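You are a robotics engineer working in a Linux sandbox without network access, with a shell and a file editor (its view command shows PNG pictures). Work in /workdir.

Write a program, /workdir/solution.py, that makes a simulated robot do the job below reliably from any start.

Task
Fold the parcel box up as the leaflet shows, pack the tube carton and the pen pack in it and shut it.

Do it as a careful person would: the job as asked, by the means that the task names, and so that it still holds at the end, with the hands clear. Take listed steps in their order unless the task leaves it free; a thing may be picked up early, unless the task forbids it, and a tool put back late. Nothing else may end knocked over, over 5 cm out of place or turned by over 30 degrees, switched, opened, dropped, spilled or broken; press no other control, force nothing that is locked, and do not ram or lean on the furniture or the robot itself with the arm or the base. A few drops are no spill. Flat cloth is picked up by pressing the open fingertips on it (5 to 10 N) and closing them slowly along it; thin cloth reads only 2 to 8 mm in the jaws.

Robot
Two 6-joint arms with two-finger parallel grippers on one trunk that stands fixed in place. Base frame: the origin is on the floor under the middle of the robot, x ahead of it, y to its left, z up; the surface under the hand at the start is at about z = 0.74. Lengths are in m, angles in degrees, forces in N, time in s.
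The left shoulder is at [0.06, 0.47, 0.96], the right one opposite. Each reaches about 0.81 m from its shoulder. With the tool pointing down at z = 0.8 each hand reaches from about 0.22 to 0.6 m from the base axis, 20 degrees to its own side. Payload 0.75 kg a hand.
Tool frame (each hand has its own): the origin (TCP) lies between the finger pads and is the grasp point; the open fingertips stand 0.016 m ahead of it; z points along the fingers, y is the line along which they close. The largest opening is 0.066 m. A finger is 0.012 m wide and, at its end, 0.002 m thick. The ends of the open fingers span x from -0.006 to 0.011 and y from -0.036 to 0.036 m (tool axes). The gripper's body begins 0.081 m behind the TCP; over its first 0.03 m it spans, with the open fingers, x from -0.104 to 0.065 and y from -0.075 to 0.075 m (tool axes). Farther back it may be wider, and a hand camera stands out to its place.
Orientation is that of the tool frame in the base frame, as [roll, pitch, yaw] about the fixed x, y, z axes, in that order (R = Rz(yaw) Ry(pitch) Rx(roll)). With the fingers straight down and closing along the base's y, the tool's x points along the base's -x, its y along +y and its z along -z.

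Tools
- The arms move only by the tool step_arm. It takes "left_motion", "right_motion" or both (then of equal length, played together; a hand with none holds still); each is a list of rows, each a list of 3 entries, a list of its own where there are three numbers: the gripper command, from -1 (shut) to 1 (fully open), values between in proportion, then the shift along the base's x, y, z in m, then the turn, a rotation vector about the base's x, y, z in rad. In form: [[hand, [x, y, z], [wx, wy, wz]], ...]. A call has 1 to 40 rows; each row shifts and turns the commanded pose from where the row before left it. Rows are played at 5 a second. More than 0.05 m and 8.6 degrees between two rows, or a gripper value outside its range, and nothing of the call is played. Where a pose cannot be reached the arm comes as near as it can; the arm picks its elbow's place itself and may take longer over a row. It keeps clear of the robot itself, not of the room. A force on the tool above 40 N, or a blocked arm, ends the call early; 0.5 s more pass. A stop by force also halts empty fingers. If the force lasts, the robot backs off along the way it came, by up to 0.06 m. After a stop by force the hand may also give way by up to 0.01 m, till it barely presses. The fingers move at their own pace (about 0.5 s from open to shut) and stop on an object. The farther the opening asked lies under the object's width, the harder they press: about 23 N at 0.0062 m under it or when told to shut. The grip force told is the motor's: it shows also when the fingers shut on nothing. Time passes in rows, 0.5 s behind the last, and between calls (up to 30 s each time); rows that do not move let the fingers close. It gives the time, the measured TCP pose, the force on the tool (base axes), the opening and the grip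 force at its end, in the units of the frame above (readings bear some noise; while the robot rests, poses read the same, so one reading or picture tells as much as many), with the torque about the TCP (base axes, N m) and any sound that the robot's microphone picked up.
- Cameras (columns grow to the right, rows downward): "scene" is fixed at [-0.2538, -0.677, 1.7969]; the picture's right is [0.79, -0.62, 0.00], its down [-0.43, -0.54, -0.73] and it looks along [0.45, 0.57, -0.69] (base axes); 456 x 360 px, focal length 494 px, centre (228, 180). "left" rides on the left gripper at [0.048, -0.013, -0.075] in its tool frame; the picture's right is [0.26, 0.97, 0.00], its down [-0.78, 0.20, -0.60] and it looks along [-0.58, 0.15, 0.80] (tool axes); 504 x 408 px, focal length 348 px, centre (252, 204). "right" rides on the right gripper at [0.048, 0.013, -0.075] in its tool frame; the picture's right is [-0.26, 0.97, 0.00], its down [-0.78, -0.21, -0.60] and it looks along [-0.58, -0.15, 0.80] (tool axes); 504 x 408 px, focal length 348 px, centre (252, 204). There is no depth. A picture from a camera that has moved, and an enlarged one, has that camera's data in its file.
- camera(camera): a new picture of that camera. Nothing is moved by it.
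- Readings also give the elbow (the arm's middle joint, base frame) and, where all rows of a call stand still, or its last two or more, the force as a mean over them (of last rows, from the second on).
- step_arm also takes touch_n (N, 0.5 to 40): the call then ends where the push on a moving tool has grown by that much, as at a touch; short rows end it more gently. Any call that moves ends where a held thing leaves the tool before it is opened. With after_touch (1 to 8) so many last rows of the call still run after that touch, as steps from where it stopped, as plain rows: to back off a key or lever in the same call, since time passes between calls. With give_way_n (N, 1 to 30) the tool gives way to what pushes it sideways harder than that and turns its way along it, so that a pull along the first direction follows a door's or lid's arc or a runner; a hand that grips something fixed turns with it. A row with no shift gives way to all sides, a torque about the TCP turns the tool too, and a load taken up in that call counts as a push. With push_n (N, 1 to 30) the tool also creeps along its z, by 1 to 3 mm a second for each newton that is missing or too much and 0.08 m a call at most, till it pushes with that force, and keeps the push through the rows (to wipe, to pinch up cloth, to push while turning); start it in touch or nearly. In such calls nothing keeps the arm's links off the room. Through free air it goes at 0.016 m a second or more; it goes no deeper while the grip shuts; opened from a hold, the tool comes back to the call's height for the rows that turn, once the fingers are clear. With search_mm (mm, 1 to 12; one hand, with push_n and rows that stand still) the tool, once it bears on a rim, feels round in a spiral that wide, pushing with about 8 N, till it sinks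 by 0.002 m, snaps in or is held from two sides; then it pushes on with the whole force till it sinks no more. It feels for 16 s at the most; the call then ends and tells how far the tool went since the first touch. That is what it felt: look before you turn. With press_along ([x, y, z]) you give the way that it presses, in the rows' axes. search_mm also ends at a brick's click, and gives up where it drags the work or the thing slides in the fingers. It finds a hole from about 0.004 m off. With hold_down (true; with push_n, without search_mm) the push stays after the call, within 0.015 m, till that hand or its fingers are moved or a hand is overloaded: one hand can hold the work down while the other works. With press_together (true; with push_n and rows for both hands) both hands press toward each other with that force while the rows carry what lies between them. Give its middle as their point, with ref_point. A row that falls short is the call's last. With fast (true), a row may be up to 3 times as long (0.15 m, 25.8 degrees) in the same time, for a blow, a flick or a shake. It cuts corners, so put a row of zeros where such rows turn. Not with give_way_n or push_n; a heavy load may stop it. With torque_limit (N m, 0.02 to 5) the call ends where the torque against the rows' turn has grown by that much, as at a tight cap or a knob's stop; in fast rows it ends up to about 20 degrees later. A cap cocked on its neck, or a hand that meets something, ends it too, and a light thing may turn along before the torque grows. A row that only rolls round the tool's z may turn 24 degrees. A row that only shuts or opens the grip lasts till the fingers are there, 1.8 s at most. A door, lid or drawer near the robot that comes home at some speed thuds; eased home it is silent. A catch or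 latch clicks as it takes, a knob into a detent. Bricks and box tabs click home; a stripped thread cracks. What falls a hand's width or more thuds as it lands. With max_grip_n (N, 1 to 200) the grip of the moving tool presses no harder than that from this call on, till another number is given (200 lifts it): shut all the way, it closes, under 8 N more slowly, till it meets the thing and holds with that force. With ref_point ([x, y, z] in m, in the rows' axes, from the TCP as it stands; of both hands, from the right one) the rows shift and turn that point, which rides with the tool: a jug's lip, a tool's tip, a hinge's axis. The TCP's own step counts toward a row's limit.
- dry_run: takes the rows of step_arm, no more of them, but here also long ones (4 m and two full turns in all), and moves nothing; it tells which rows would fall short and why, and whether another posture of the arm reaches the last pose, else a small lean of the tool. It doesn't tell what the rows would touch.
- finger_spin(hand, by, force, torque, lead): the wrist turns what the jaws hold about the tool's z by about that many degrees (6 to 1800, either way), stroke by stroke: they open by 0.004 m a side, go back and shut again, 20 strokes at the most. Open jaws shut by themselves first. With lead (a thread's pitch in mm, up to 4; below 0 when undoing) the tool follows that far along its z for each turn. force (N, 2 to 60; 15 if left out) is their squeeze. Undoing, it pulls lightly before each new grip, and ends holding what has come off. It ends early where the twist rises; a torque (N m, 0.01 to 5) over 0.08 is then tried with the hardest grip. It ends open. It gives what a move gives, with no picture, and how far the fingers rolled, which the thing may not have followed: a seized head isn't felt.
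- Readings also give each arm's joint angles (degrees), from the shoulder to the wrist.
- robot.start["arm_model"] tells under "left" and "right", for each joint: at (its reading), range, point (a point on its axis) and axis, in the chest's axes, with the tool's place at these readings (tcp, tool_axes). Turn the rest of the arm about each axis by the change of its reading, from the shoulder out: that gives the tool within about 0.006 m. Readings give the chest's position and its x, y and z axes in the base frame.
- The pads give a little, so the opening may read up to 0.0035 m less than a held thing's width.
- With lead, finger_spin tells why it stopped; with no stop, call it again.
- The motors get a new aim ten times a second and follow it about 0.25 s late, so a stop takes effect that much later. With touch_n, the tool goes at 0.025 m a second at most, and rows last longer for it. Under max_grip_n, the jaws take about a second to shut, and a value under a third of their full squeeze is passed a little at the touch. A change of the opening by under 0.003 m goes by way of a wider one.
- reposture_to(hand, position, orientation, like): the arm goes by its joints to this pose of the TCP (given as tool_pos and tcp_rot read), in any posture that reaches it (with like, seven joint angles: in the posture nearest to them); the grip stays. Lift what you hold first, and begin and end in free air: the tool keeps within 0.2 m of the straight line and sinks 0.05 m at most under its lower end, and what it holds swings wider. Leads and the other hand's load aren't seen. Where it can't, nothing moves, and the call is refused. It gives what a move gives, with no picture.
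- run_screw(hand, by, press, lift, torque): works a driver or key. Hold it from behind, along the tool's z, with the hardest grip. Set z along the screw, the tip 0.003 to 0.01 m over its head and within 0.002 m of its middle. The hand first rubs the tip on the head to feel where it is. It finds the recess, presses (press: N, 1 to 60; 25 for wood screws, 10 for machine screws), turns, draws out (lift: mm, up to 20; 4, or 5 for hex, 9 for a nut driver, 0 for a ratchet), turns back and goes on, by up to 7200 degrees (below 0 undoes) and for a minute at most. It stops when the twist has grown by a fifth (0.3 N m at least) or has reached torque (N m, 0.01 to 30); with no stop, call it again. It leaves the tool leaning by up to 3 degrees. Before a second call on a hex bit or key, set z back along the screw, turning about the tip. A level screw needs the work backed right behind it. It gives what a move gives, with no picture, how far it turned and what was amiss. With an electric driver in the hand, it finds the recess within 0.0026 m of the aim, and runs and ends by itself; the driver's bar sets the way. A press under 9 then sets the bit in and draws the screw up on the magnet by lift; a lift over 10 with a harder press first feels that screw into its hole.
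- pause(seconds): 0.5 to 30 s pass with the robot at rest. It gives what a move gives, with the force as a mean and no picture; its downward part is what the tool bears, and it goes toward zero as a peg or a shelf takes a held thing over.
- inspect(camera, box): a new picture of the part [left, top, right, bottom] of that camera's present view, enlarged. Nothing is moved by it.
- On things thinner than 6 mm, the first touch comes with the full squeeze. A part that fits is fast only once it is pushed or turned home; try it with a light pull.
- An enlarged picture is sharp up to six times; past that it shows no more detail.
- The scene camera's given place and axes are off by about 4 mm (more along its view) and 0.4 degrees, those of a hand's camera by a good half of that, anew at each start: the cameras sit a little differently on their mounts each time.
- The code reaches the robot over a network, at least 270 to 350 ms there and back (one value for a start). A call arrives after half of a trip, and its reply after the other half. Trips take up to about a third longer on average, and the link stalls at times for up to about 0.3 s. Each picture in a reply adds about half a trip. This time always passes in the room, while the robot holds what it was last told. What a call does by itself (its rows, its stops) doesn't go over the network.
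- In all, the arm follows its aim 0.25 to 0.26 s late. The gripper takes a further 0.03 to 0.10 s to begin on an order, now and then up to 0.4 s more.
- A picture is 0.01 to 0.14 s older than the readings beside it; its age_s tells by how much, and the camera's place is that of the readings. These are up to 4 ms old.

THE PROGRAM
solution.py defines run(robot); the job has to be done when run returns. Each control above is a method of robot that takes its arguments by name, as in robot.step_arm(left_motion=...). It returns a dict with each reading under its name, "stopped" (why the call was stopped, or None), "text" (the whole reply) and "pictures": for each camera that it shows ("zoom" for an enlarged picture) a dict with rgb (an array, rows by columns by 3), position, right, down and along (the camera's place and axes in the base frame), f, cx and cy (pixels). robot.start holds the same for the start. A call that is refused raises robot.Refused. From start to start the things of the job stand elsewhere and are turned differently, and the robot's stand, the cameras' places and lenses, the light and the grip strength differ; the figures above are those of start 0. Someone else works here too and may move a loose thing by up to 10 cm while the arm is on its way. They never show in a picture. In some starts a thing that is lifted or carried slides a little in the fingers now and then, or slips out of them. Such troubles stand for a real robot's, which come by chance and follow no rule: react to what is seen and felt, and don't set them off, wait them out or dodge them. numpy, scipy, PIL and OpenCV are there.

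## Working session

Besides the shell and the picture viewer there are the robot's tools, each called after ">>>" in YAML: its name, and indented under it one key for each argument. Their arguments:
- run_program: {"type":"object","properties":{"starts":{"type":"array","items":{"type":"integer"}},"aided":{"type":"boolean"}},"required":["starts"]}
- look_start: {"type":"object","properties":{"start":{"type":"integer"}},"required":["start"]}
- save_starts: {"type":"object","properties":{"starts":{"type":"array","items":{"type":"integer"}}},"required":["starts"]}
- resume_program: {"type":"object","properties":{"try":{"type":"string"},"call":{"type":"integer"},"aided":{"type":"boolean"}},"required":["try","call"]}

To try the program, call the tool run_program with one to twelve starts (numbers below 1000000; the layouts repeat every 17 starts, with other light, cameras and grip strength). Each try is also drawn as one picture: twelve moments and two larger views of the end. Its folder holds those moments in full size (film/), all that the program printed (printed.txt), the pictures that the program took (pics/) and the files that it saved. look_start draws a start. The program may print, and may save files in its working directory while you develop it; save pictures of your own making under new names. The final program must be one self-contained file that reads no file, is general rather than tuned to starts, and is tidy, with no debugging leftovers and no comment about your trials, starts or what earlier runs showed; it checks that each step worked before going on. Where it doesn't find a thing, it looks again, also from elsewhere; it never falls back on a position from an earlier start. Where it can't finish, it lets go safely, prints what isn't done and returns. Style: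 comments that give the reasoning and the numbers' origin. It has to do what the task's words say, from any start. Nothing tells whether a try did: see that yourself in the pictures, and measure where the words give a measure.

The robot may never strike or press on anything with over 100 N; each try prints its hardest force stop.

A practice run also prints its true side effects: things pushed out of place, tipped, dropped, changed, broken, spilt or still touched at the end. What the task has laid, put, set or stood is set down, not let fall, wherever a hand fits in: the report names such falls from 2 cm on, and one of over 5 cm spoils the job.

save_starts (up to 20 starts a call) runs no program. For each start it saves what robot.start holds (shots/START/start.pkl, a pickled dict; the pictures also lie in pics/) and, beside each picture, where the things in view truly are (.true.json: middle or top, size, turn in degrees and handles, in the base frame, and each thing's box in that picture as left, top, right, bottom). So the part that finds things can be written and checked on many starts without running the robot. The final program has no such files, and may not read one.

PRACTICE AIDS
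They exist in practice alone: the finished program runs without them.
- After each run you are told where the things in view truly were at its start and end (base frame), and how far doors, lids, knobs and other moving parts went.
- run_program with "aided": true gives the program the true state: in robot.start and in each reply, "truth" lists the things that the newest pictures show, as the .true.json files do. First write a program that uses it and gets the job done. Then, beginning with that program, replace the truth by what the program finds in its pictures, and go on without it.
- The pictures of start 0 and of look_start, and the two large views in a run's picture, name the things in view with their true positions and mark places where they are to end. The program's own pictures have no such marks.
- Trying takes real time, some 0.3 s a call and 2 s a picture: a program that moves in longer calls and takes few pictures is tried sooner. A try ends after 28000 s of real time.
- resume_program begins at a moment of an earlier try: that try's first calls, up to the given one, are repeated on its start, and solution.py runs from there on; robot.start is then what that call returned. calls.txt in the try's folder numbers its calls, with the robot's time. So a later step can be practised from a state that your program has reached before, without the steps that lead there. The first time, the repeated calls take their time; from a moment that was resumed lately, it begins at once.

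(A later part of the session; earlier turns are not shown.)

```bash
cd /workdir; sed -n 1,300p src/fold.py
```

```text
# ---------------------------------------------------------------------------
# Folding
# ---------------------------------------------------------------------------
# A crease yields at about 0.25 N m and springs back to about 0.7 of the angle
# that it was folded to, less 15 degrees: to stand square, a panel has to go to
# 145 degrees or more. Creep under load adds some degrees. Points are given as
# (u, v, z) in the box's frame, in mm, and forces in N.

NO_PUSH = np.zeros(3)
HOLD_N = 18         # the table's friction (0.45) then holds the blank against 8 N
HOOK = 52           # where the crease under the front wall's top rests after 110 degrees
FLAP = 65           # where the lid's flap rests after 132 degrees
PARK = {"left": np.array([0.25, 0.50, 0.98]), "right": np.array([0.25, -0.45, 0.98])}
DOWN = tool_axes(-UP, np.array([-1.0, 0, 0]))
SHUT = [Way(opening=0, rows=1), Way(rows=3)]    # the jaws take three rows to get there


def opened(opening):
    return [Way(opening=opening, rows=1), Way(rows=2)]


class Folder:
    """The moves that fold the blank. One hand holds it down while the other works.

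    Each move notes in the box the angles that it should have left; a look has to confirm them.
    """

    def __init__(self, rig):
        self.rig, self.box = rig, None

    def hand(self, end):
        """The hand at the front wall's end (1) or at the lid's end (-1) of the blank."""
        return self.rig.arms["left" if end * self.box.flip > 0 else "right"]

    def park(self, *arms):
        self.rig.travel({arm: Way(PARK[arm.name], DOWN) for arm in arms or self.rig.arms.values()}, 0.2, within=1)

    def press(self, arm, u, v, force=HOLD_N):
        """From just above, set the shut fingertips on the card and bear down."""
        self.rig.move({arm: [Way(self.box.at(u, v, CARD + 5)), Way(push=-force * UP), Way(rows=2)]}, 0.004)

    def hold(self, holder, u, v, lean=-42, force=13):
        """Set the holding hand down at (u, v), leaning out of the other's way, or move it there."""
        box, rig = self.box, self.rig
        above = Way(box.at(u, v, 18), box.hand(0, lean), 0)
        if holder.push.any():
            rig.move({holder: [Way(push=NO_PUSH), Way(holder.aimed_tip() + 0.012 * UP), above]}, 0.015)
            rig.settle(holder, within=0.002)
        else:
            rig.travel({holder: above}, 0.08, within=0.002)
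        self.press(holder, u, v, force)

    def release(self, arm):
        """Stop bearing down and lift the fingertips clear."""
        self.rig.move({arm: [Way(push=NO_PUSH), Way(arm.aimed_tip() + 0.012 * UP)]}, 0.01)

    def grip(self, arm, what):
        """Shut the jaws on card, which reads 1.6 mm or more in them."""
        self.rig.move({arm: [Way(opening=0, push=NO_PUSH, rows=1), Way(rows=3)]})
        if arm.width < 0.001:
            raise Trouble(f"the {what} is not in the jaws")

    def drag(self, place):
        """Slide the open blank to a new place under the fingertips of both hands, or of the one that reaches it."""
        box, rig = self.box, self.rig
        spots = {arm: v for arm, v in ((self.hand(1), 35), (self.hand(-1), -215)) if arm.reaches(box.at(0, v, 0), DOWN)}
        if not spots:
            raise Trouble("the blank is out of reach")
        rig.travel({arm: Way(box.at(0, v, 16), DOWN, 0) for arm, v in spots.items()}, 0.08, within=0.003)
        rig.move({arm: [Way(box.at(0, v, CARD + 3)), Way(push=-8 * UP), Way(rows=2)] for arm, v in spots.items()}, 0.004)
        self.tell("on", *spots)
        rows = math.ceil(max(np.linalg.norm(Box(*place).at(0, v, 0) - box.at(0, v, 0)) for v in spots.values()) / 0.008)
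        for done in range(0, rows, 6):
            plans = {}
            for arm, v in spots.items():
                # An arm that stretches out sags and digs in, so the load is set anew every 5 cm.
                load = np.clip(0.6 * (12.5 - arm.force[2]) - arm.push[2], 0, 9)
                path = np.array([Box(*each).at(0, v, CARD + 3) for each in np.linspace(box.place, place, rows + 1)[done:done + 7]])
                plans[arm] = [Way(point, push=3.5 * step / max(np.linalg.norm(step), 0.001) - load * UP, rows=1)
                              for point, step in zip(path[1:], np.diff(path, axis=0))]
            rig.move(plans)
            self.tell("dragged", *spots)
        rig.move({arm: [Way(push=NO_PUSH, rows=3), Way(arm.aimed_tip() + 0.02 * UP, rows=2)] for arm in spots})
        box.place = place

    # The side walls. Card that lies flat gives no edge to get under, and a side
    # wall's crease is too stiff to be lifted by friction on its edge. An ear's
    # crease is a quarter as long: the ear is lifted first and serves as a handle.

    def grip_ear(self, s):
        """Prise up the front ear on the far (1) or the near (-1) side by its cut end, and grip it once it stands."""
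        box, rig = self.box, self.rig
        arm, holder = self.hand(1), self.hand(-1)
        ear, out, spot = SIDE_NAME[s] + " front ear", box.along(0, 1, 0), (46 if s > 0 else -58, -25)

        def at(angle, radius=58):
            return box.arc(ear, angle, radius, 109 * s) + 0.0017 * UP

        rig.travel({arm: Way(at(0, 68) + 0.01 * UP, box.hand(0, 10), 0.045, finger=out),
                    holder: Way(box.at(*spot, 16), box.hand(0, -42), 0)}, 0.08)
        self.press(holder, *spot)
        if box.angle[ear] < 15:
            # The finger bears on the table, so that it cannot miss the edge, and then
            # on the edge with 14 N, of which friction (0.4) gives enough to lift it.
            rig.move({arm: [Way(at(0, 63), finger=out), Way(push=-6 * UP)]}, 0.003)
            rig.move({arm: [Way(push=-5 * out - 6 * UP), Way(at(0), finger=out),
                            Way(push=-14 * out - 6 * UP, rows=3), Way(push=-14 * out, rows=3)],
                      holder: [Way(rows=3), Way(push=7 * out - HOLD_N * UP, rows=4)]}, 0.003)
            rig.move({arm: [Way(at(angle), finger=out, push=force * box.normal(ear, angle + 90) + 2.5 * box.normal(ear, angle))
                            for angle, force in ((14, 14), (28, 13), (40, 11), (50, 8))]}, 0.002)
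            self.tell("prised", arm, holder)
            rig.move({arm: [Way(at(50, 66), finger=out, push=NO_PUSH), Way(box.at(109 * s, 146, 30), finger=out)],
                      holder: Way(push=-HOLD_N * UP, rows=4)}, 0.008)
        # The ear now rests at about 25 degrees: come in under it and stand it up between the jaws.
        box.angle[ear] = 88
        rig.move({arm: [Way(box.at(109 * s, 146, 7), finger=out, rows=3), Way(box.at(109 * s, 130, 9), finger=out)]
                       + [Way(at(angle) - 0.018 * UP, finger=out, push=-2 * out) for angle in (40, 55)]
                       + [Way(box.on(ear, 109 * s, 119), box.hand(0, 0))]}, 0.005)
        self.grip(arm, ear)
        self.tell("gripped", arm)

    def pull_side(self, s):
        """Tip a side wall up by its gripped ear, so that it keeps a bend. The ear cannot turn in the pads."""
        box, rig = self.box, self.rig
        arm, holder = self.hand(1), self.hand(-1)
        side, ear = SIDE_NAME[s] + " side", SIDE_NAME[s] + " front ear"

        def at(angle, force):
            box.angle[side] = angle
            return Way(box.on(ear, 109 * s, 119), box.hand(-0.8 * angle * s, 0), push=force * box.normal(side, angle + 30))

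        # Far out on the table the wrist does not bend all the way.
        rig.move({arm: [way for way in (at(angle, 4) for angle in (15, 30, 45, 52, 60)) if arm.can_take(way)],
                  holder: Way(push=box.along(2 * s, 0, -HOLD_N), rows=4)}, 0.004)
        self.tell("pulled", arm, holder)
        rig.move({arm: [at(30, 0), *opened(0.045), Way(box.at(80 * s, 85, 75))],
                  holder: Way(push=-HOLD_N * UP, rows=4)}, 0.008)
        box.angle[side], box.angle[ear] = 25, 48

    def fold_side(self, s):
        box, rig = self.box, self.rig
        arm, holder = self.hand(1), self.hand(-1)
        side, out = SIDE_NAME[s] + " side", box.along(s, 0, 0)
        if box.angle[side] < 15:
            self.grip_ear(s)
            self.pull_side(s)
        self.hold(holder, -30 * s, 0, force=HOLD_N)
        rig.travel({arm: Way(box.at(144 * s, 60, 8), box.hand(8 * s, 0, (0, -s)), 0.06, finger=out)}, 0.075, within=0.002)
        rig.move({arm: [Way(box.arc(side, angle, 45, 60) - 0.012 * UP, finger=out, push=-force * out)
                        for angle, force in ((25, 2), (45, 5), (60, 7), (75, 7))]}, 0.005)
        self.tell("75", arm)

        # The bent ear would meet the base and block the wall at square. So the hand
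        # rolls about the outer finger, and the inner one sweeps the ear straight again.
        def rolled(angle):
            return Way(box.at(s * (93 + 10 * sin(angle)), 66, 31), box.hand(0, 0, (-sin(angle), -s * cos(angle))), 0.045,
                       -8 * out, finger=box.along(s * cos(angle), -sin(angle), 0))

        rig.move({arm: rolled(0)}, 0.003)
        rig.move({arm: [rolled(angle) for angle in (15, 30, 45, 60, 75, 92)] + [Way(rows=2)]}, 0.003)
        self.tell("straight", arm)
        rig.move({arm: [rolled(angle) for angle in range(60, -1, -15)]}, 0.006)

        # At 147 degrees the ears lie on the front and back walls: the side goes no farther.
        def over(angle, force, lift=0.0, opening=None):
            return Way(box.arc(side, angle, 33, 62) + (0.0017 + lift) * UP, opening=opening, finger=out,
                       push=force * box.normal(side, angle))

        rig.move({arm: [over(angle, 7, opening=0.025) for angle in np.linspace(90, 147, 7)] + [Way(rows=2)]}, 0.004)
        self.tell("over", arm)
        rig.insist({arm: box.normal(side, 147)}, 11, within=0.0015)
        rig.pause(8)
        self.tell(f"insisted {arm.push}", arm, holder)
        rig.move({arm: [over(angle, 0) for angle in np.linspace(147, 70, 7)] + [over(70, 0, 0.04)]}, 0.01)
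        self.release(holder)
        box.angle[side], box.angle[SIDE_NAME[s] + " front ear"] = 87, -5

    def fold_ears(self, end, ears):
        """Grip each of `ears` at the front (1) or the back (-1), turn it far in and let it spring back."""
        box, rig = self.box, self.rig
        arm, holder = self.hand(end), self.hand(-end)
        spot = (0, -50 * end)
        # The front ears are to rest at 82 degrees, well under the front wall's hook. The back ears
        # have to rest at 87 or more, or the rising back wall wedges itself under their tips.
        most, dwell, rest = (143, 3, 83) if end > 0 else (150, 10, 88)
        for ear in ears:
            s = 1 if ear.startswith("far") else -1
            start = box.angle[ear] if box.angle[ear] > 15 else -10

            def at(angle, opening=None, force=0.0):
                R = box.hand(0, 6 * end, (-sin(angle), s * end * cos(angle)))
                return Way(box.arc(ear, angle, 39, 115 * s, -CARD / 2), R, opening, force * box.normal(ear, angle))

            plans = {arm: at(start, 0.05)}
            if not holder.push.any():
                plans[holder] = Way(box.at(*spot, 16), box.hand(0, -40 * end), 0)
            rig.travel(plans, 0.07, within=0.002)
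            if holder in plans:
                self.press(holder, *spot)
            self.grip(arm, ear)
            rig.move({arm: [at(angle, force=2) for angle in np.linspace(start + 10, most, 12)] + [Way(rows=2)]}, 0.008)
            rig.pause(dwell)
            self.tell(ear, arm)
            box.angle[ear] = rest
            rig.move({arm: [at(angle) for angle in np.linspace(130, rest + 2, 4)] + opened(0.03)
                           + [Way(at(rest + 2).point + 0.045 * UP)]}, 0.014)
        self.release(holder)

    # The front wall. Its top and the inner wall are first creased into a hook on
    # the table; rolled on an upright wall they would push the ears over.

    def curl_front(self):
        box, rig = self.box, self.rig
        arm, holder = self.hand(1), self.hand(-1)
        out = box.along(0, 1, 0)

        def at(roll, radius=36, u=0):
            return box.arc("top", roll, radius, u, np.interp(roll, [0, 90, 180], [1, 4, 7]))

        if box.angle["top"] < 25:
            # The blank is lifted by its near wall, so that a finger fits under the inner wall.
            # A leaning finger that touched the table would dig in: it stays 8 mm above it.
            wall = box.arc("near side", box.angle["near side"], 22, 0, -CARD / 2)
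            rig.travel({holder: Way(wall, box.hand(0, -15, (0, -1)), 0.05),
                        arm: Way(box.at(-35, 195, 10), box.hand(0, 54), WIDEST, finger=out)}, 0.08)
            self.grip(holder, "near side")
            rig.move({holder: Way(wall + 0.036 * UP)}, 0.008)
            rig.move({arm: [Way(box.at(-35, 195, 8), finger=out), Way(box.at(-35, 157, 8), finger=out)]}, 0.008)
            rig.move({holder: [Way(wall + 0.006 * UP), *opened(0.04), Way(rows=1), Way(wall + 0.04 * UP)]}, 0.008)
            self.tell("down", holder, arm)
            self.hold(holder, 0, 113)
            rig.move({arm: [Way(at(roll, 36, -35), finger=out, push=8 * box.normal("top", roll)) for roll in range(15, 76, 15)]}, 0.004)
            self.tell("roll 75", arm, holder)
            rig.move({arm: [Way(at(30, 36, -35), finger=out, push=NO_PUSH), Way(at(20, 85, -35), finger=out),
                            Way(at(15, 70), box.hand(0, 42), 0)]}, 0.012)
            rig.settle(arm, within=0.002)
        else:
            rig.travel({arm: Way(at(15, 70), box.hand(0, 42), 0)}, 0.08, within=0.002)
            self.hold(holder, 0, 113)
        rig.move({arm: [Way(at(15))] + [Way(at(roll), push=8 * box.normal("top", roll)) for roll in np.linspace(40, 110, 6)]
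                       + [Way(rows=3)]}, 0.005)
        self.tell("roll 110", arm, holder)
        rig.move({arm: [Way(at(roll), push=NO_PUSH) for roll in (80, 45)] + [Way(box.at(0, 185, 28))]}, 0.01)
        self.release(holder)
        box.angle["top"] = HOOK

    def lift_hook(self):
        """Grip the hook and raise it, so that the front wall keeps a bend and a finger fits under it."""
        box, rig = self.box, self.rig
        arm = self.hand(1)

        def at(front, radius, opening=None):
            box.angle["front"] = front
            lean = max(90 - HOOK - front, 0)
            return Way(box.arc("top", 90 - lean - front, radius, 0, -CARD / 2), box.hand(0, lean), opening)

        rig.travel({arm: at(0, 65, 0.032)}, 0.09)
        rig.move({arm: at(0, 24)}, 0.006)
        self.grip(arm, "inner wall")
        rig.move({arm: [at(front, 24) for front in (10, 20, 30, 40, 48, 56)]}, 0.006)
        self.tell("hook up", arm)
        rig.move({arm: [at(40, 24), at(24, 24), *opened(0.032), Way(rows=1), at(24, 70)]}, 0.01)
        box.angle["front"] = 18

    def lock_front(self):
        """Roll the front wall over the ears between two fingers, and push its tabs into their slots."""
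        box, rig = self.box, self.rig
        arm, holder = self.hand(1), self.hand(-1)
        out = box.along(0, 1, 0)

        def hooked(front, roll, radius=28):
            """Where the inner fingertip meets the inner wall, and the way that it pushes. Roll is top plus inner."""
            box.angle["front"], box.angle["top"] = front, min(roll - 5, 95)
            inner = roll - box.angle["top"]
            return box.arc("inner", inner, radius, 0), box.normal("inner", inner)

        def claw(front, roll, lean, radius, squeeze=0.0):
            """The inner finger on the inner wall, the outer one behind the front wall."""
            (point, down), across = hooked(front, roll, radius), box.along(0, cos(lean), -sin(lean))
            normal = box.normal("front", front)
            width = ((box.arc("front", front, 0, 0) - point) @ normal) / (across @ normal)
            push = np.interp(roll, [52, 100], [0, 6]) * down + np.interp(roll, [52, 100, 180], [4, 1, 8]) * normal
            # Jaws that opened again on the way up would let the inner finger slide off the wall's end.
            return Way(point + width * across, box.hand(0, lean), 0.04 if lean > 30 else width - squeeze, push, finger=out)

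        self.hold(holder, 0, -15)
        if box.angle["front"] < 12:
            self.lift_hook()
            rig.move({arm: Way(box.at(0, 185, 75))}, 0.01)
        else:
            rig.travel({arm: Way(box.at(0, 185, 75), box.hand(0, 20), 0.032)}, 0.1, within=0.003)
        # A wall that has been rolled before stands higher: the same path then meets it later.
        box.angle["front"] = 18
        rig.move({arm: [Way(box.at(0, 175, 60), box.hand(0, 55), 0.05, finger=-out),
                        Way(box.arc("top", HOOK, 36, 0, 14), finger=-out)]}, 0.01)
        rig.settle(arm)
        rig.move({arm: [Way(point, finger=-out, push=force * down)
                        for front, roll, force in ((20, 58, 0), (32, 78, 4), (45, 100, 7))
                        for point, down in [hooked(front, roll)]]}, 0.004)
        self.tell("hooked", arm, holder)
```

```bash
cd /workdir; sed -n 300,570p src/fold.py; cat src/dev.py src/x1.py
```

```text
        self.tell("hooked", arm, holder)
        # The hook is eased while the wall rises, to clear the ears' tips, and the
        # wall waits at 84 degrees till the hook lies over them.
        path = ((47, 100, 56, 28), (59, 85, 56, 28), (72, 72, 56, 27), (84, 66, 51, 25),
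                (84, 81, 37, 28), (85, 96, 22, 30), (89, 96, 17, 30), (90, 110, 8, 31))
        for way in path:
            rig.move({arm: claw(*way)}, 0.003)
        self.tell("88/112", arm)
        if arm.force[2] > 23:
            # Sliding past the ears takes up to 21 N. The bend that the wall keeps helps the next try.
            rig.move({arm: [claw(*way) for way in path[-2:1:-1]]}, 0.006)
            raise Trouble("the inner wall sits on the ears")
        rig.move({holder: [Way(push=NO_PUSH), Way(box.at(0, -10, 14)), Way(box.at(0, -80, 70))]}, 0.015)
        # From 160 degrees on the tabs scrape over the base. The jaws force them over it from
        # as low as they can, where they have the longest lever.
        for way in ((90, 125, 4, 33, 0.001), (90, 140, 2, 36, 0.002), (90, 152, 2, 37, 0.003), (90, 160, 2, 37, 0.004)):
            rig.move({arm: claw(*way)}, 0.003)
        rig.move({arm: [claw(90, 180, 2, 34, 0.004), Way(opening=0, push=NO_PUSH, rows=1), Way(rows=5)]}, 0.003)
        self.tell("pinched", arm)
        if arm.width > 0.012:
            # Rocking the hand lets the inner finger's friction lift the wall off the base.
            rig.move({arm: [Way(R=box.hand(0, lean), rows=5) for lean in (12, -3, 12, 2)]})
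            self.tell("rocked", arm)
        if arm.width > 0.012:
            raise Trouble("the inner wall is stuck")
        box.angle.update(front=90, top=85, inner=95)
        # The tabs stay above their slots till the pinching fingers draw the inner wall down, with
        # about 25 N. A slight lean toward that wall puts more of the force on it.
        start, clicks, force = arm.aimed_tip(), rig.clicks, 4
        while rig.clicks == clicks and np.linalg.norm(arm.force) < 31 and force < 24:
            force += 3 if arm.force[2] < 24 else 1.2
            rig.move({arm: [Way(start - 0.0007 * force * UP, box.hand(0, max(4 - force / 2, -3)), push=-force * UP), Way(rows=2)]}, 0.002)
            self.tell("drawn", arm)
        rig.move({arm: [Way(start, box.hand(0, 0), push=NO_PUSH, rows=2), Way(rows=2), *opened(0.03), Way(box.at(0, 78, 70))]}, 0.01)
        self.tell("let go", arm)

    def seat_tabs(self, force):
        """Press on the inner wall's top edge over each tab, which drives it fully home."""
        box, rig = self.box, self.rig
        arm = self.hand(1)
        # The fingertips lie across the edge, at v = 74, and reach from 2 mm behind their origin to 8 mm ahead of it.
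        for u in -50, 50:
            rig.travel({arm: Way(box.at(u, 71, 58), box.hand(0, 0, (0, 1)), 0)}, 0.058)
            rig.move({arm: [Way(box.at(u, 71, 51)), Way(push=-force * UP), Way(rows=3)]}, 0.004)
            self.tell("seated", arm)
            self.release(arm)
        box.angle.update(top=90, inner=90)

    def grip_front(self):
        """Take the locked front wall in the jaws, as a handle for the whole box."""
        box, arm = self.box, self.hand(1)
        self.rig.travel({arm: Way(box.at(0, 78, 24), box.hand(0, 0), 0.04)}, 0.09, within=0.002)
        self.grip(arm, "front wall")

    def slide(self, place):
        """Slide the box to a new place by its front wall."""
        box = self.box
        self.grip_front()
        box.place = place
        self.rig.move({self.hand(1): [Way(box.at(0, 78, 24), box.hand(0, 0)), Way(rows=2),
                                      *opened(0.04), Way(box.at(0, 78, 75))]}, 0.012)

    # The back wall and the lid. The back ears keep the wall from being folded past square,
    # so it springs back to 38 degrees and stands only once the lid is shut.

    def steady(self):
        """Grip the near wall at its front end and bear down, with the hand leaning out of the lid's way."""
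        box, rig, holder = self.box, self.rig, self.hand(1)
        rig.travel({holder: Way(box.at(-91.3, 27, 35), box.hand(0, 49, (0, 1)), 0.04)}, 0.09, within=0.002)
        self.grip(holder, "near side")
        rig.move({holder: [Way(push=-10 * UP), Way(rows=2)]})

    def unsteady(self):
        self.rig.move({self.hand(1): [Way(push=NO_PUSH), *opened(0.025), Way(self.box.at(-91.3, 120, 100))]}, 0.015)

    def raise_back(self):
        """Lift the lid till the back wall stands square, and let it down to where the wall springs back."""
        box, rig = self.box, self.rig
        arm, holder, out = self.hand(-1), self.hand(1), box.along(0, -1, 0)
        # The flap has to stay between the open fingers, and reaches farther while it is flat.
        height, radius = (9, 150) if box.angle["flap"] < 30 else (35, 128)
        rig.travel({arm: Way(box.at(0, -335, height), box.hand(0, -54), WIDEST, finger=out)}, 0.1, within=0.002)
        under = Way(box.at(0, -293, 9), finger=out)
        if box.angle["back"] + box.angle["lid"] < 4:
            # Tilted by 6 degrees, the box lifts the flap's end off the table.
            self.grip_front()
            rig.move({holder: [Way(box.at(0, 81, 25), box.hand(0, 6), rows=4), Way(rows=2)]})
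            rig.move({arm: under}, 0.008)
            rig.move({holder: [Way(box.at(0, 78, 24), box.hand(0, 0), rows=3), *opened(0.04)]})
        self.steady()
        rig.move({arm: [under, Way(box.at(0, -132 - radius, 10), finger=out)]}, 0.01)

        def at(back, lid, gap=0):
            box.angle.update(back=back, lid=lid)
            return Way(box.arc("lid", lid, radius, 0, gap), finger=out)

        rig.move({arm: [at(*way) for way in ((15, 8), (30, 20), (45, 25), (60, 25), (75, 25), (90, 25))] + [Way(rows=3)]}, 0.012)
        self.tell("back up", arm, holder)
        rig.move({arm: [at(75, 15), at(55, 10), at(38, 8, 15),
                        Way(at(38, 8, 15).point + 0.06 * out + 0.045 * UP, finger=out)]}, 0.015)
        self.unsteady()

    def lay_back(self):
        """Press the lid down again, for the table has to back it while its wings and flap are folded.

        It then hovers, so that a finger fits under them.
        """
        box, rig = self.box, self.rig
        arm, holder = self.hand(-1), self.hand(1)
        raised = np.array([box.angle["back"], box.angle["lid"]])

        def at(part, gap):
            box.angle["back"], box.angle["lid"] = part * raised
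            return Way(box.on("lid", 0, -170, CARD + gap), box.hand(0, 5), 0)

        rig.travel({arm: at(1, 20), holder: Way(box.at(0, 15, 18), box.hand(0, 25), 0)}, 0.21, within=0.003)
        self.press(holder, 0, 15, 13)
        self.tell("above", arm, holder)
        rig.move({arm: [at(part, 2) for part in (1, 0.7, 0.4, 0.15)]}, 0.006)
        self.press(arm, 0, -170, 14)
        self.tell("laid", arm, holder)
        rig.pause(5)
        rig.move({arm: [Way(push=NO_PUSH), Way(box.at(0, -170, 60))]}, 0.008)
        self.tell("up again", arm, holder)
        self.release(holder)
        box.angle.update(back=6, lid=4)

    def pin_lid(self, u, v_outside, v_under, spot):
        """Lay a finger under the hovering lid's rim and press the lid flat. Gives the box as it then lies."""
        box, rig = self.box, self.rig
        arm, holder, out = self.hand(-1), self.hand(1), box.along(0, -1, 0)
        rig.travel({arm: Way(box.at(u, v_outside, 9), box.hand(0, -54), WIDEST, finger=out),
                    holder: Way(box.on("lid", *spot, 15), box.hand(0, 25), 0)}, 0.1, within=0.002)
        rig.move({arm: Way(box.at(u, v_under, 9), finger=out)}, 0.01)
        self.press(holder, *spot, 20)
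        self.tell("flat", holder, arm)
        flat = box.copy()
        flat.angle.update(back=0, lid=0)
        return flat

    def unpin_lid(self, spot):
        self.rig.move({self.hand(1): [Way(push=NO_PUSH), Way(self.box.on("lid", *spot, 18))]}, 0.01)

    def fold_wing(self, s):
        """Fold a wing to about 165 degrees: it then rests just past square and enters the box unguided."""
        rig, arm, holder = self.rig, self.hand(-1), self.hand(1)
        wing, spot = SIDE_NAME[s] + " wing", (35 * s, -202)
        box = self.pin_lid(123 * s, -290, -246, spot)
        rear, inward = box.along(0, -1, 0), box.along(-s, 0, 0)
        anchor = holder.tip() - box.at(0, 0, 0)

        def at(angle, force, gap=2):
            # The finger's flank, 8 mm beside its middle, bears on the wing's rear corner.
            point = box.arc(wing, angle, np.interp(angle, [45, 100], [30, 24]), -243, gap + 8 * sin(angle))
            # As the hand rises, its upper finger closes in, away from the holder.
            opening = min(arm.opening, np.interp(angle, [45, 105], [WIDEST, 0.042]))
            return Way(point, opening=opening, push=force * box.normal(wing, angle), finger=rear)

        def fold(angles, force):
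            # The arms are soft sideways: the holder pushes back, and tells how far the box has slid all the same.
            rig.move({arm: [at(angle, force) for angle in angles] + [Way(rows=2)],
                      holder: Way(push=box.along(6 * s, -3, -20), rows=4)}, 0.004)
            self.tell(f"{angles[-1]}", holder, arm)
            box.place[:2] = (holder.tip() - anchor)[:2]
            rig.move({arm: [at(angles[-1], force), Way(rows=2)]}, 0.004)
            rig.insist({arm: inward}, 14, within=0.003)
            self.tell(f"  insisted {box.local(arm.aimed_tip())} {arm.push}", holder, arm)

        # The lower of the open fingers lifts the wing; the shut fingers, which clear the holder, fold it over.
        fold((45, 65, 85, 105), 9)
        rig.move({arm: [at(70, 0, 6), Way(box.at(131 * s, -243, 20), box.hand(0, -45), finger=rear),
                        Way(opening=0, finger=rear, rows=4), Way(box.at(131 * s, -243, 9), finger=rear), Way(rows=1)]}, 0.008)
        self.tell("shut", holder, arm)
        fold((55, 70, 90, 115), 8)
        fold((135, 156), 7)
        if s < 0:
            rig.pause(4)    # the arm yields more toward this side and falls short, for which creep makes up
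        rig.move({arm: [at(angle, 0, 4) for angle in (135, 110, 85)]
                       + [Way(box.at(110 * s, -270, 50)), Way(box.at(110 * s, -315, 70))],
                  holder: Way(push=-20 * UP, rows=4)}, 0.01)
        self.box.place = box.place
        self.unpin_lid(spot)
        self.box.angle[wing] = 98

    def fold_flap(self):
        """Fold the flap so that it rests short of square: its spring against the front wall is what keeps the lid shut."""
        rig, arm = self.rig, self.hand(-1)
        box = self.pin_lid(0, -335, -302, (0, -205))
        out = box.along(0, -1, 0)

        def at(angle, radius, gap, force, R=None):
            return Way(box.arc("flap", angle, radius, 0, gap), R, push=force * box.normal("flap", angle), finger=out)

        rig.move({arm: [at(angle, 23, 0, 7) for angle in (45, 65, 85)] + [Way(rows=2)]}, 0.003)
        self.tell("85", arm)
        rig.move({arm: [at(60, 25, 6, 0), at(30, 45, 6, 0), at(30, 50, 6, 0, box.hand(0, -45)),
                        Way(opening=0, finger=out, rows=4), Way(rows=2)]}, 0.008)
        rig.move({arm: [at(40, 25, 3, 0)] + [at(angle, 23, 2, 7) for angle in (60, 80, 100, 132)]}, 0.004)
        self.tell("over", arm)
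        rig.move({arm: [at(angle, 26, 4, 0) for angle in (110, 85, 60)] + [Way(box.at(0, -305, 50)), Way(box.at(0, -315, 70))]}, 0.01)
        self.unpin_lid((0, -205))
        self.box.angle["flap"] = FLAP

    def swing_lid(self):
        """Push the lid from behind till its flap hangs just over the front wall."""
        box, rig, arm = self.box, self.rig, self.hand(-1)
        back0, lid0 = box.angle["back"], box.angle["lid"]
        self.steady()

        def at(back, lid, lean=45, gap=0):
            box.angle.update(back=max(back, back0), lid=max(lid, lid0))
            return Way(box.arc("lid", box.angle["lid"], 100, 0, gap), box.hand(0, -lean), 0)

        near = at(0, 0, 72, 15)
        rig.travel({arm: Way(near.point - 0.09 * near.R[:, 2], near.R, 0)}, 0.1, within=0.003)
        rig.move({arm: [near, at(48, 16, 72), at(62, 20, 65), at(76, 22, 58), at(90, 26, 50), at(90, 38), at(90, 49)]}, 0.008)
        self.tell("49", arm, self.hand(1))
        # From here on the push on the lid holds the box down, and the steadying hand is in the flap's way.
        self.unsteady()
        rig.move({arm: [at(90, 55), at(90, 64)]}, 0.005)

    def shut(self):
        """Bring the lid over, tuck its flap in behind the front wall and press it home."""
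        box, rig = self.box, self.rig
        arm, tucker = self.hand(-1), self.hand(1)
        out, above = box.along(0, 1, 0), box.at(0, -20, 110)
        if box.covered:
            # The flap's edge has caught on the front wall.
            taken = np.clip(box.angle["back"] + box.angle["lid"] - 88, 71, 78)
            rig.travel({arm: Way(above, box.hand(0, -45), 0)}, 0.15, within=0.003)
        else:
            taken = 71
            self.swing_lid()

        def claw(lid, flap, gap=0.0, force=None):
            """The inner finger on the lid, the outer one on the flap."""
            box.angle.update(back=88, lid=lid)
            return Way(box.arc("flap", flap, 25, 0, gap), box.hand(0, 25), 0.038,
                       None if force is None else force * box.normal("flap", 100), finger=out)

        rig.travel({tucker: claw(54, FLAP, 4)}, 0.15, within=0.003)
        rig.move({tucker: [claw(taken, FLAP, 2), Way(rows=2)]}, 0.006)
        rig.settle(tucker)
        self.tell("taken", arm, tucker)
        # The other hand is now free to back the box, which the push on the flap would slide away.
        rig.move({arm: [Way(above), Way(box.at(0, -105, 75)), Way(box.at(0, -98, 38))]}, 0.015)
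        rig.settle(arm)
        rig.move({arm: [Way(box.at(0, -83, 38)), Way(rows=2)]}, 0.004)
        rig.move({tucker: [claw(taken - 1, 85, 0, 2), claw(taken, 105, 0, 3), Way(rows=2)], arm: Way(push=3 * out, rows=5)}, 0.003)
        rig.insist({arm: out, tucker: -out}, 8, within=0.0015)
        self.tell("flap in", arm, tucker)
        # At 80 degrees the flap's edge is only a few mm down behind the wall. So the hand first
        # rolls about its outer finger, just above the wall, and the inner one lowers the lid to 6
        # degrees from shut. Then the outer finger lets the flap go and rises clear of the wall.
        rig.move({tucker: [claw(80, 105), Way(box.at(0, 75, 55), box.hand(0, 6), 0.046, finger=out, rows=8), Way(rows=2)]}, 0.003)
        self.tell("rolled", arm, tucker)
        rig.move({tucker: [Way(tucker.aimed_tip(-out), box.hand(0, -9), 0.062, NO_PUSH, finger=-out, rows=6), Way(rows=2)],
                  arm: Way(push=NO_PUSH, rows=4)})
        self.tell("eased", arm, tucker)
        # The level lid's top is at z = 48.8; it comes back up by about 2 degrees, which is 4 mm here.
        rig.move({tucker: [Way(box.at(0, 31, 45), finger=-out), Way(rows=2)]}, 0.003)
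        rig.insist({tucker: -UP}, 14)
        rig.pause(8)
        self.tell("home", arm, tucker)
        rig.move({tucker: [Way(push=NO_PUSH), Way(box.at(0, 31, 90), finger=-out)], arm: [Way(rows=5), Way(box.at(0, -120, 50))]}, 0.008)
        self.tell("back off", arm, tucker)
        box.angle.update(back=88, lid=92, flap=87)
import pickle,builtins,traceback
NOTES=[]
def print(*a): NOTES.append(' '.join(map(str,a)))
np.set_printoptions(precision=1,suppress=True,linewidth=200)
HIDE=set(); LOG=[]; KNOWN={}
SH_={'near side':'NS','far side':'FS','near front ear':'NFE','far front ear':'FFE','near back ear':'NBE','far back ear':'FBE','front':'FW','top':'WT','inner':'IW','back':'BW','lid':'LID','near wing':'NW','far wing':'FaW','flap':'FL'}
def truth_box(reply,box=None):
    T={t['name']:t for t in reply.get('truth') or []}
    if 'parcel box' in T:
        t=T['parcel box']; place=[*t['centre'][:2],math.radians(t['yaw']-90)]
        if box is None: box=Box(*place)
        box.place=np.array(place)
    far,near=('left','right') if box.flip>0 else ('right','left')
    M={'front wall':'front','wall top':'top','inner wall':'inner','back wall':'back','lid':'lid','lid flap':'flap'}
    for a,b in((far,'far'),(near,'near')): M.update({a+' side':b+' side',a+' front ear':b+' front ear',a+' back ear':b+' back ear',a+' lid wing':b+' wing'})
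    for k,n in M.items():
        if 'parcel box '+k in T: box.angle[n]=T['parcel box '+k]['now']
    return box
def state(box): return ' '.join(f"{SH_[n]}={a:.0f}" for n,a in box.angle.items() if not abs(a)<=1.5 and SH_[n] not in HIDE)+f" @{box.place[0]:.3f},{box.place[1]:.3f},{math.degrees(box.place[2]):.0f}"
class Spy:
    def __init__(s,robot): s.robot=robot; s.start=robot.start; s.Refused=robot.Refused; s.last=robot.start; s.n=0; s.tag=''; s.rig=None
    def __getattr__(s,k):
        f=getattr(s.robot,k)
        def g(**kw):
            r=f(**kw); s.n+=1
            if 'time' in r and 'left_tool_pos' in r: s.last=r
            e=dict(call=k,n=s.n,tag=s.tag,read={a:b for a,b in s.last.items() if a not in('pictures','truth')},truth=r.get('truth'),text=r['text'][:600])
            if getattr(s,'rig',None): e['cmd']={a.name:(a.sent_p.copy(),a.sent_R.copy(),a.drag.copy(),a.push.copy()) for a in s.rig.arms.values()}
            if k in('camera','inspect'): e.update(cam=kw['camera'],pic=list(r['pictures'].values())[0])
            if 'click' in r['text'] or 'thud' in r['text'] or 'crack' in r['text']:
                i=max(r['text'].find(w) for w in('click','thud','crack')); print('SOUND',s.n,r['text'][max(0,i-40):i+40].replace('\n',' '))
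            if r.get('stopped'): print('STOPPED',s.n,r['stopped'][:90])
            for t in r.get('truth') or []: KNOWN[t['name']]=t
            LOG.append(e); return r
        return g
def save(): pickle.dump(LOG,open('log.pkl','wb')); open('notes.txt','w').write('\n'.join(NOTES)+'\n')
def tell(job,tag,*arms):
    if getattr(job,'quiet',0): return
    b=job.box.copy(); b.angle={n:(np.nan if a>1.5 else 0) for n,a in b.angle.items()}; b=truth_box(job.rig.reply,b)
    print(job.rig.robot.n,tag,state(b),*[f"{a.name[0]} {b.local(a.tip())} F{a.force@b.axes} w{a.width*1e3:.1f}" for a in arms])


class DevJob(Job):
    shift=None
    def tell(s,tag,*a): tell(s,tag,*a)
    def true(s): 
        t=truth_box({'truth':list(KNOWN.values())},s.box.copy()); t.place[2]=(t.place[2]+np.pi)%(2*np.pi)-np.pi; return t
    def seen(s,fit,least):
        rig=s.rig; t=s.true(); b=fit.box
        LOG.append(dict(call='look',tag=s.stage,truth=None,guess=(s.box.place.copy(),dict(s.box.angle)),true=(t.place.copy(),dict(t.angle)),fit=(b.place.copy(),dict(b.angle)),edge=s.eyes.edge,cal={n:(a.offsets,a.mount,a.grey) for n,a in rig.arms.items()}))
        bad={SH_[n]:round(b.angle[n]) for n in b.angle if n in least or (abs(b.angle[n]-t.angle[n])>7 and n not in('top','inner'))}
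        print(f"== {rig.robot.n} t={rig.reply['time']:.0f} {s.stage}:",state(t),'moved',(b.place-s.box.place)*[1e3,1e3,57.3],'err',(b.place-t.place)*[1e3,1e3,57.3],f"sh {fit.share:.2f}",bad)
    def spotted(s,pack,centre):
        t=KNOWN.get(pack.name,{}); print(s.rig.robot.n,'glance',pack.name,f"{pack.score:.2f}",(pack.centre-centre)*1e3,'true',t.get('centre'),t.get('yaw'),'err',(pack.centre-t.get('centre',[0,0])[:2])*1e3)
    def viewpoints(s):
        s.rig.robot.tag=s.stage
        yield from super().viewpoints()
    def look(s,*a,**k):
        try: return super().look(*a,**k)
        finally: s.rig.robot.tag=''
def run(robot):
    spy=Spy(robot); rig=Rig(spy); spy.rig=rig; J=DevJob(rig); end='ALL DONE'
    try:
        for name,step in J.steps():
            J.stage=name; step()
            if name=='finding the things': print('edge',J.eyes.edge)
    except Exception as e: print(traceback.format_exc()); end=f'FAILED in {name}: {e}'
    try:
        J.let_go() if end!='ALL DONE' else 0
        J.park(); rig.pause(10); rig.picture('scene'); print('END',state(J.true()) if J.box else '')
    except Exception: print(traceback.format_exc())
    save(); builtins.print(end,'|',NOTES[-1][-200:])
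```

```bash
cd /workdir; grep -n "" runs/070_start40/notes.txt | sed -n 1,32p | cut -c1-260; echo ------; grep -n -B12 -A16 "STOPPED 357" runs/070_start46/notes.txt | cut -c1-260; cat dev/k5.py
```

```text
1:calibration 16 [1.2 1.3 1.2 1.  0.7 0.8 1.1 0.8 1.5 1.6 1.  1.9 1.1 1.3 0.7 1.6] [array([-0.6,  0.4, -0.6, -0. , -1.3,  3.9]), array([ 0.8,  0.1,  0. , -3.3, -0.7,  2.4])]
2:35 glance tube carton 0.92 [ 0.  -0.8] true [0.367, 0.386, 0.749] 37.0 err [ 6.6 -2.8]
3:38 glance tube carton 0.22 [0. 0.] true [0.348, 0.312, 0.749] 30.0 err [25.6 71.2]
4:40 glance tube carton 0.27 [0. 0.] true [0.348, 0.312, 0.749] 30.0 err [25.6 71.2]
5:46 glance tube carton 0.89 [-0.8  0. ] true [0.348, 0.312, 0.749] 30.0 err [ 6. -3.]
6:48 glance tube carton 0.83 [0. 0.] true [0.348, 0.312, 0.749] 30.0 err [ 6. -3.]
7:52 picked tube carton  @0.431,0.041,68 l [-171.5  220.3    4.2] F[-1.5 -0.2  3.4] w53.1
8:57 carried tube carton False  @0.431,0.041,68 l [-170.8  314.9    5.2] F[ 0.9 -0.1  0.1] w53.1
9:60 glance tube carton 0.83 [-2.2  0. ] true [0.383, 0.4, 0.749] 0.0 err [ 6.1 -2.6]
10:63 glance pen pack 0.85 [0. 1.] true [0.467, -0.343, 0.749] -60.0 err [ 2.6 -1.8]
11:65 glance pen pack 0.71 [0.2 0. ] true [0.467, -0.343, 0.749] -60.0 err [ 2.8 -1.8]
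12:69 picked pen pack  @0.431,0.041,68 r [ 180.5 -344.1    4.7] F[0.3 0.4 6.1] w38.3
13:74 carried pen pack False  @0.431,0.041,68 r [ 122.7 -415.9    5.3] F[ 0.7 -0.7  1.1] w38.3
14:77 glance pen pack 0.84 [2.2 0. ] true [0.388, -0.387, 0.749] 0.0 err [ 2.6 -3.6]
15:== 81 t=158 finding the things:  @0.431,0.041,68 moved [0.  0.1 0.1] err [ 4.1 -2.7 -0.3] sh 0.98 {}
16:edge 0.2600000000000001
17:84 on  @0.431,0.041,68 l [ 6.  33.7  3.1] F[ 0.1 -0.1 11.8] w0.0 r [   5.  -213.6    3.3] F[ 0.2 -0.5  9.4] w0.0
18:STOPPED 85 stopped in row 6 (right hand): the force on the tool passed its limit at 40 N (the reading
19:85 TROUBLE stopped in row 6 (right hand): the force on the tool passed its limit at 40 N (the readings are from after the stop); the commanded pose is now the measured one  @0.424,0.052,74 l [-5.1 33.9  6.9] F[-3.5  1.6  1.1] w0.0 r [   8.1 -214.     3.6] F
20:== 93 t=186 raising the near side:  @0.424,0.051,74 moved [-7.  10.   5.8] err [ 4.1 -2.7 -0.5] sh 0.99 {}
21:96 on  @0.424,0.051,74 l [ 7.1 34.5  3.1] F[ 0.5  0.4 13.5] w0.0 r [   3.3 -217.4    3.4] F[-0.9 -2.3 12.1] w0.0
22:97 dragged  @0.414,0.065,83 l [-10.   35.3   3.3] F[ 6.8 -1.7  7.4] w0.0 r [  10.8 -217.2    3. ] F[-7.8 -3.9 14.3] w0.0
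23:== 102 t=207 raising the near side:  @0.414,0.065,83 moved [13.4  3.  -7. ] err [ 4.4 -2.   0. ] sh 1.00 {}
24:106 on  @0.414,0.065,83 l [ 5.3 33.   3.2] F[-2.5  2.4 10.3] w0.0 r [   5.2 -216.3    3.2] F[-2.6 -2.7 14.5] w0.0
25:107 dragged  @0.409,0.065,86 l [-3.6 33.6  3.2] F[ 7.5 -1.6  7.4] w0.0 r [   7.2 -217.4    3.2] F[-7.9 -1.8  9.8] w0.0
26:== 112 t=230 raising the near side:  @0.408,0.064,87 moved [ 7.2  1.2 -3.2] err [ 4.2 -2.8 -0.2] sh 1.00 {}
27:120 prised NFE=51 @0.408,0.064,87 l [-104.9   90.7   50.4] F[-0.9  7.   3.8] w45.7 r [-51.8 -27.2   3.9] F[-1.7 -9.8 24.2] w0.0
28:123 gripped NFE=89 @0.408,0.064,87 l [-104.3   76.1   41.1] F[-1.   1.2 -0.7] w1.9
29:124 pulled NS=50 NFE=91 @0.409,0.064,87 l [-67.6  73.8  39.3] F[-12.6   4.7   8.5] w1.9 r [-52.  -27.4   4. ] F[ 1.1  0.1 22.9] w0.0
30:134 75 NS=78 NFE=50 @0.409,0.064,87 l [-66.2  56.6  39.2] F[-5.8  1.1  1. ] w60.6
31:136 straight NS=92 NFE=-32 @0.410,0.064,87 l [-92.3  83.4  36.7] F[ 0.2 -4.4 -2.3] w48.5
32:138 over NS=144 NFE=-22 NBE=-20 @0.410,0.065,87 l [-47.8  61.8  22. ] F[-7.2  5.8 12.8] w25.6
------
72-296 seated FW=90 WT=87 IW=92 FS=89 FFE=90 FBE=89 NS=89 NFE=90 NBE=89 @0.353,0.030,90 l [-51.3  69.1  46.1] F[-0.6  0.3 17.7] w0.1
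73-302 seated FW=89 WT=89 IW=90 FS=89 FFE=90 FBE=89 NS=89 NFE=90 NBE=89 @0.353,0.030,90 l [49.6 67.9 46.1] F[-0.3 -0.4 19.8] w0.1
74-== 310 t=820 raising the back wall: FW=89 WT=88 IW=91 FS=89 FFE=90 FBE=89 NS=89 NFE=90 NBE=89 @0.393,0.071,91 moved [ 1.8 -3.7  0.7] err [-1.2 -4.7 -0.3] sh 0.99 {}
75-326 back up FW=89 WT=87 IW=92 BW=91 LID=26 FS=nan FFE=90 FBE=nan NS=89 NFE=90 NBE=90 @0.391,0.071,-269 r [  6.   -5.7 200.9] F[-2. -4.  0.] w65.7 l [-92.1  23.5  32.9] F[ 1.1 -1.4  8.7] w2.0
76-== 332 t=885 raising the back wall: FW=89 WT=87 IW=92 BW=39 LID=9 FS=89 FFE=90 FBE=90 NS=89 NFE=90 NBE=90 @0.391,0.071,91 moved [-2.2 -0.5  0.2] err [-1.4 -5.2 -0.1] sh 0.89 {'BW': 39}
77-335 above FW=89 WT=87 IW=92 BW=39 LID=9 FS=89 FFE=90 FBE=90 NS=89 NFE=90 NBE=90 @0.391,0.071,-269 r [  -2.3 -135.7   75.8] F[-2.2 -3.2  0.1] w0.0 l [-0.7 10.3  1.1] F[-0.2  2.6 18.2] w0.0
78-337 laid FW=89 WT=87 IW=92 FS=89 FFE=90 FBE=nan NS=89 NFE=90 NBE=90 @0.391,0.071,-269 r [  -3.9 -177.4    2.6] F[ 0.7  2.6 19. ] w0.0 l [-0.4 10.1  1. ] F[-1.   1.1 17.5] w0.0
79-339 up again FW=89 WT=87 IW=92 BW=3 LID=3 FS=89 FFE=90 FBE=90 NS=89 NFE=90 NBE=90 @0.391,0.071,-269 r [  -1.7 -177.1   56.5] F[-0.2  0.9 -0.6] w0.0 l [-0.5 10.1  1.1] F[-2.2  1.1 18.7] w0.0
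80-== 344 t=922 folding the wings and the flap: FW=89 WT=87 IW=92 BW=3 LID=3 FS=89 FFE=90 FBE=90 NS=89 NFE=90 NBE=90 @0.391,0.071,91 moved [-0.3  0.1  0.1] err [-1.7 -5.2  0. ] sh 0.99 {'BW': 4}
81-== 351 t=943 folding the wings and the flap: FW=89 WT=87 IW=92 BW=3 LID=4 FS=89 FFE=90 FBE=90 NS=89 NFE=90 NBE=90 @0.406,0.164,91 moved [ 0.8 -2.4  0.4] err [-0.2 -6.4 -0.6] sh 0.98 {}
82-355 flat FW=nan WT=87 IW=92 BW=4 LID=2 FS=89 FFE=nan FBE=90 NS=89 NFE=90 NBE=90 NW=15 @0.410,0.163,89 l [ -32.8 -207.1   -0.4] F[-2.5  3.5 24.6] w0.1 r [-123.9 -234.9   30.1] F[-1.9 -1.  -3.6] w65.8
83-356 105 FW=nan WT=87 IW=92 BW=4 LID=2 FS=89 FFE=nan FBE=90 NS=89 NFE=90 NBE=90 NW=52 @0.415,0.166,89 l [ -33.6 -207.1   -1.1] F[ 5.6  7.6 24.9] w0.1 r [-112.7 -242.2   38.6] F[-24.8 -22.3  17.5] w44.5
84:STOPPED 357 stopped in row 2 (right hand): the force on the tool passed its limit at 44 N (the reading
85-357 TROUBLE stopped in row 2 (right hand): the force on the tool passed its limit at 44 N (the readings are from after the stop); the commanded pose is now the measured one FW=nan WT=87 IW=92 BW=4 LID=2 FS=89 FFE=nan FBE=90 NS=89 NFE=90 NBE=90 NW=48 @0.417,
86-== 365 t=979 folding the wings and the flap: FW=89 WT=87 IW=92 BW=4 LID=3 FS=89 FFE=90 FBE=90 NS=89 NFE=90 NBE=90 NW=28 @0.413,0.173,91 moved [6.4 9.2 0.4] err [-0.7 -6.2 -0.2] sh 0.97 {'NW': 25}
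87-== 369 t=986 folding the wings and the flap: FW=89 WT=87 IW=92 BW=4 LID=3 FS=89 FFE=90 FBE=90 NS=89 NFE=90 NBE=90 NW=28 @0.413,0.173,91 moved [6.6 9.7 0.4] err [-0.6 -5.7 -0.2] sh 0.98 {'NW': 26}
88-== 377 t=1006 folding the wings and the flap: FW=89 WT=86 IW=93 BW=4 LID=4 FS=89 FFE=90 FBE=89 NS=89 NFE=90 NBE=90 NW=28 @0.405,0.164,91 moved [ 0.  -2.   0.6] err [ 0.  -6.  -0.4] sh 0.97 {}
89-381 flat FW=nan WT=86 IW=93 BW=4 LID=2 FS=89 FFE=nan FBE=89 NS=89 NFE=90 NBE=90 NW=28 @0.406,0.164,-269 l [ -37.7 -205.3   -0.7] F[-3.5  7.1 26.7] w0.0 r [-125.6 -230.6   34. ] F[-1.4 -1.2  1.8] w65.8
90-382 105 FW=nan WT=86 IW=93 BW=4 LID=2 FS=89 FFE=nan FBE=89 NS=89 NFE=90 NBE=90 NW=113 @0.406,0.164,-269 l [ -37.4 -205.5   -1.2] F[ 1.8 10.9 29.1] w0.0 r [ -84.2 -235.9   46.8] F[-4.9  0.5  2.3] w44.1
91-386   insisted [ -91.2 -230.7   44.3] [ 0.  -0.  -2.3] FW=nan WT=86 IW=93 BW=4 LID=2 FS=89 FFE=nan FBE=89 NS=89 NFE=90 NBE=90 NW=106 @0.406,0.164,-269 l [ -37.4 -205.7   -1.1] F[ 2.8 11.2 30.1] w0.0 r [ -89.7 -235.2   45.3] F[-0.5 -1.6  4.7] w43.8
92-387 shut FW=nan WT=86 IW=93 BW=4 LID=2 FS=89 FFE=nan FBE=89 NS=89 NFE=90 NBE=90 NW=64 @0.405,0.164,-269 l [ -36.6 -205.8   -1.1] F[ 2.5 12.7 28.9] w0.0 r [-132.5 -247.1    9.5] F[-1.8 -1.3  1.9] w0.1
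93-388 115 FW=nan WT=86 IW=93 BW=4 LID=2 FS=89 FFE=nan FBE=89 NS=89 NFE=90 NBE=90 NW=118 @0.405,0.164,-269 l [ -36.5 -205.9   -1.1] F[ 3.3 12.2 29. ] w0.0 r [ -80.2 -251.    26.5] F[-5.6 -0.6  1.6] w0.1
94-392   insisted [ -86.2 -243.    27.5] [ 0.1  0.  -3.4] FW=nan WT=86 IW=93 BW=4 LID=2 FS=89 FFE=nan FBE=89 NS=89 NFE=90 NBE=90 NW=109 @0.405,0.163,-269 l [ -36.7 -205.2   -1. ] F[ 1.9 12.6 28.9] w0.0 r [ -87.1 -249.1   25.1] F[-1.6 -1.5  4. ] w0.1
95-393 156 FW=nan WT=86 IW=93 BW=4 LID=2 FS=89 FFE=nan FBE=89 NS=89 NFE=90 NBE=90 NW=154 @0.405,0.163,-269 l [ -36.7 -205.3   -1. ] F[ 3.   9.6 28.7] w0.0 r [ -73.6 -247.2   12.4] F[-4.  -0.9  5.1] w0.1
96-395   insisted [ -67.5 -243.    17. ] [ 4.2  0.  -6.4] FW=nan WT=86 IW=93 BW=4 LID=2 FS=89 FFE=nan FBE=89 NS=89 NFE=90 NBE=90 NW=160 @0.405,0.163,-269 l [ -36.7 -205.4   -1. ] F[ 1.3 11.4 29.8] w0.0 r [ -67.8 -251.1   12.3] F[-2.   0.1  3.8] w0.1
97-== 402 t=1068 folding the wings and the flap: FW=89 WT=86 IW=93 BW=4 LID=3 FS=89 FFE=90 FBE=89 NS=89 NFE=90 NBE=90 NW=95 @0.405,0.163,91 moved [-0.2  0.4 -0.1] err [-0.1 -5.6 -0.5] sh 0.99 {'NW': 93}
98-== 409 t=1088 folding the wings and the flap: FW=89 WT=86 IW=94 BW=5 LID=4 FS=89 FFE=90 FBE=89 NS=89 NFE=90 NBE=90 NW=95 @0.364,0.166,91 moved [3.2 0.3 0.4] err [-0.8 -5.7 -0.6] sh 0.96 {}
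99-415 flat FW=nan WT=nan IW=94 BW=5 LID=2 FS=89 FFE=90 FBE=89 FaW=22 NS=89 NFE=nan NBE=90 NW=95 @0.362,0.165,-269 l [  33.7 -208.2   -0.2] F[-1.3  3.4 23.4] w0.0 r [ 122.  -234.7   27.9] F[-1.5 -1.4 -2.9] w65.8
100-416 105 FW=nan WT=nan IW=94 BW=5 LID=2 FS=89 FFE=90 FBE=89 FaW=116 NS=89 NFE=nan NBE=90 NW=95 @0.362,0.165,-269 l [  33.6 -208.3   -0.1] F[-6.4  4.7 22.8] w0.0 r [  88.2 -239.9   36.9] F[ 9.6  0.7 -2.3] w44.6
import sys,re
from rp import *
G=load(['core','box','sight','calib','fold','job','dev']); Box=G['Box']
np.set_printoptions(precision=1,suppress=True,linewidth=220)
run,k,n0,n1=map(int,sys.argv[1:5]); keys=sys.argv[5].split(',')
L=getlog(run,k); rig=mkrig(G,k%17); box=None; lk=next(e for e in L if e['call']=='look')
for n,c in lk['cal'].items(): rig.arms[n].offsets,rig.arms[n].mount=c[:2]
S={v:k_ for k_,v in G['SH_'].items()}
for e in L:
    if e['call']=='look': continue
    if e['truth'] and any(t['name']=='parcel box' for t in e['truth']) or box: box=G['truth_box'](e,box)
    if n0<=e['n']<=n1 and e['call']=='step_arm':
        arm=rig.arms['left' if box.flip>0 else 'right']; arm.read(e['read']); z=-arm.R[:,2]@box.axes
        print(e['n'],' '.join(f"{s}{box.angle[S[s]]:.0f}" for s in keys),f"@{box.place[0]*1e3:.0f},{box.place[1]*1e3:.0f}",f"{box.local(arm.tip())} L{np.degrees(np.arctan2(z[1],z[2])):.0f} F{arm.force@box.axes} w{arm.width*1e3:.1f} g{e['read'][arm.name+'_gripper_force']:.0f}",'CLICK' if 'click' in e['text'] else '')
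```

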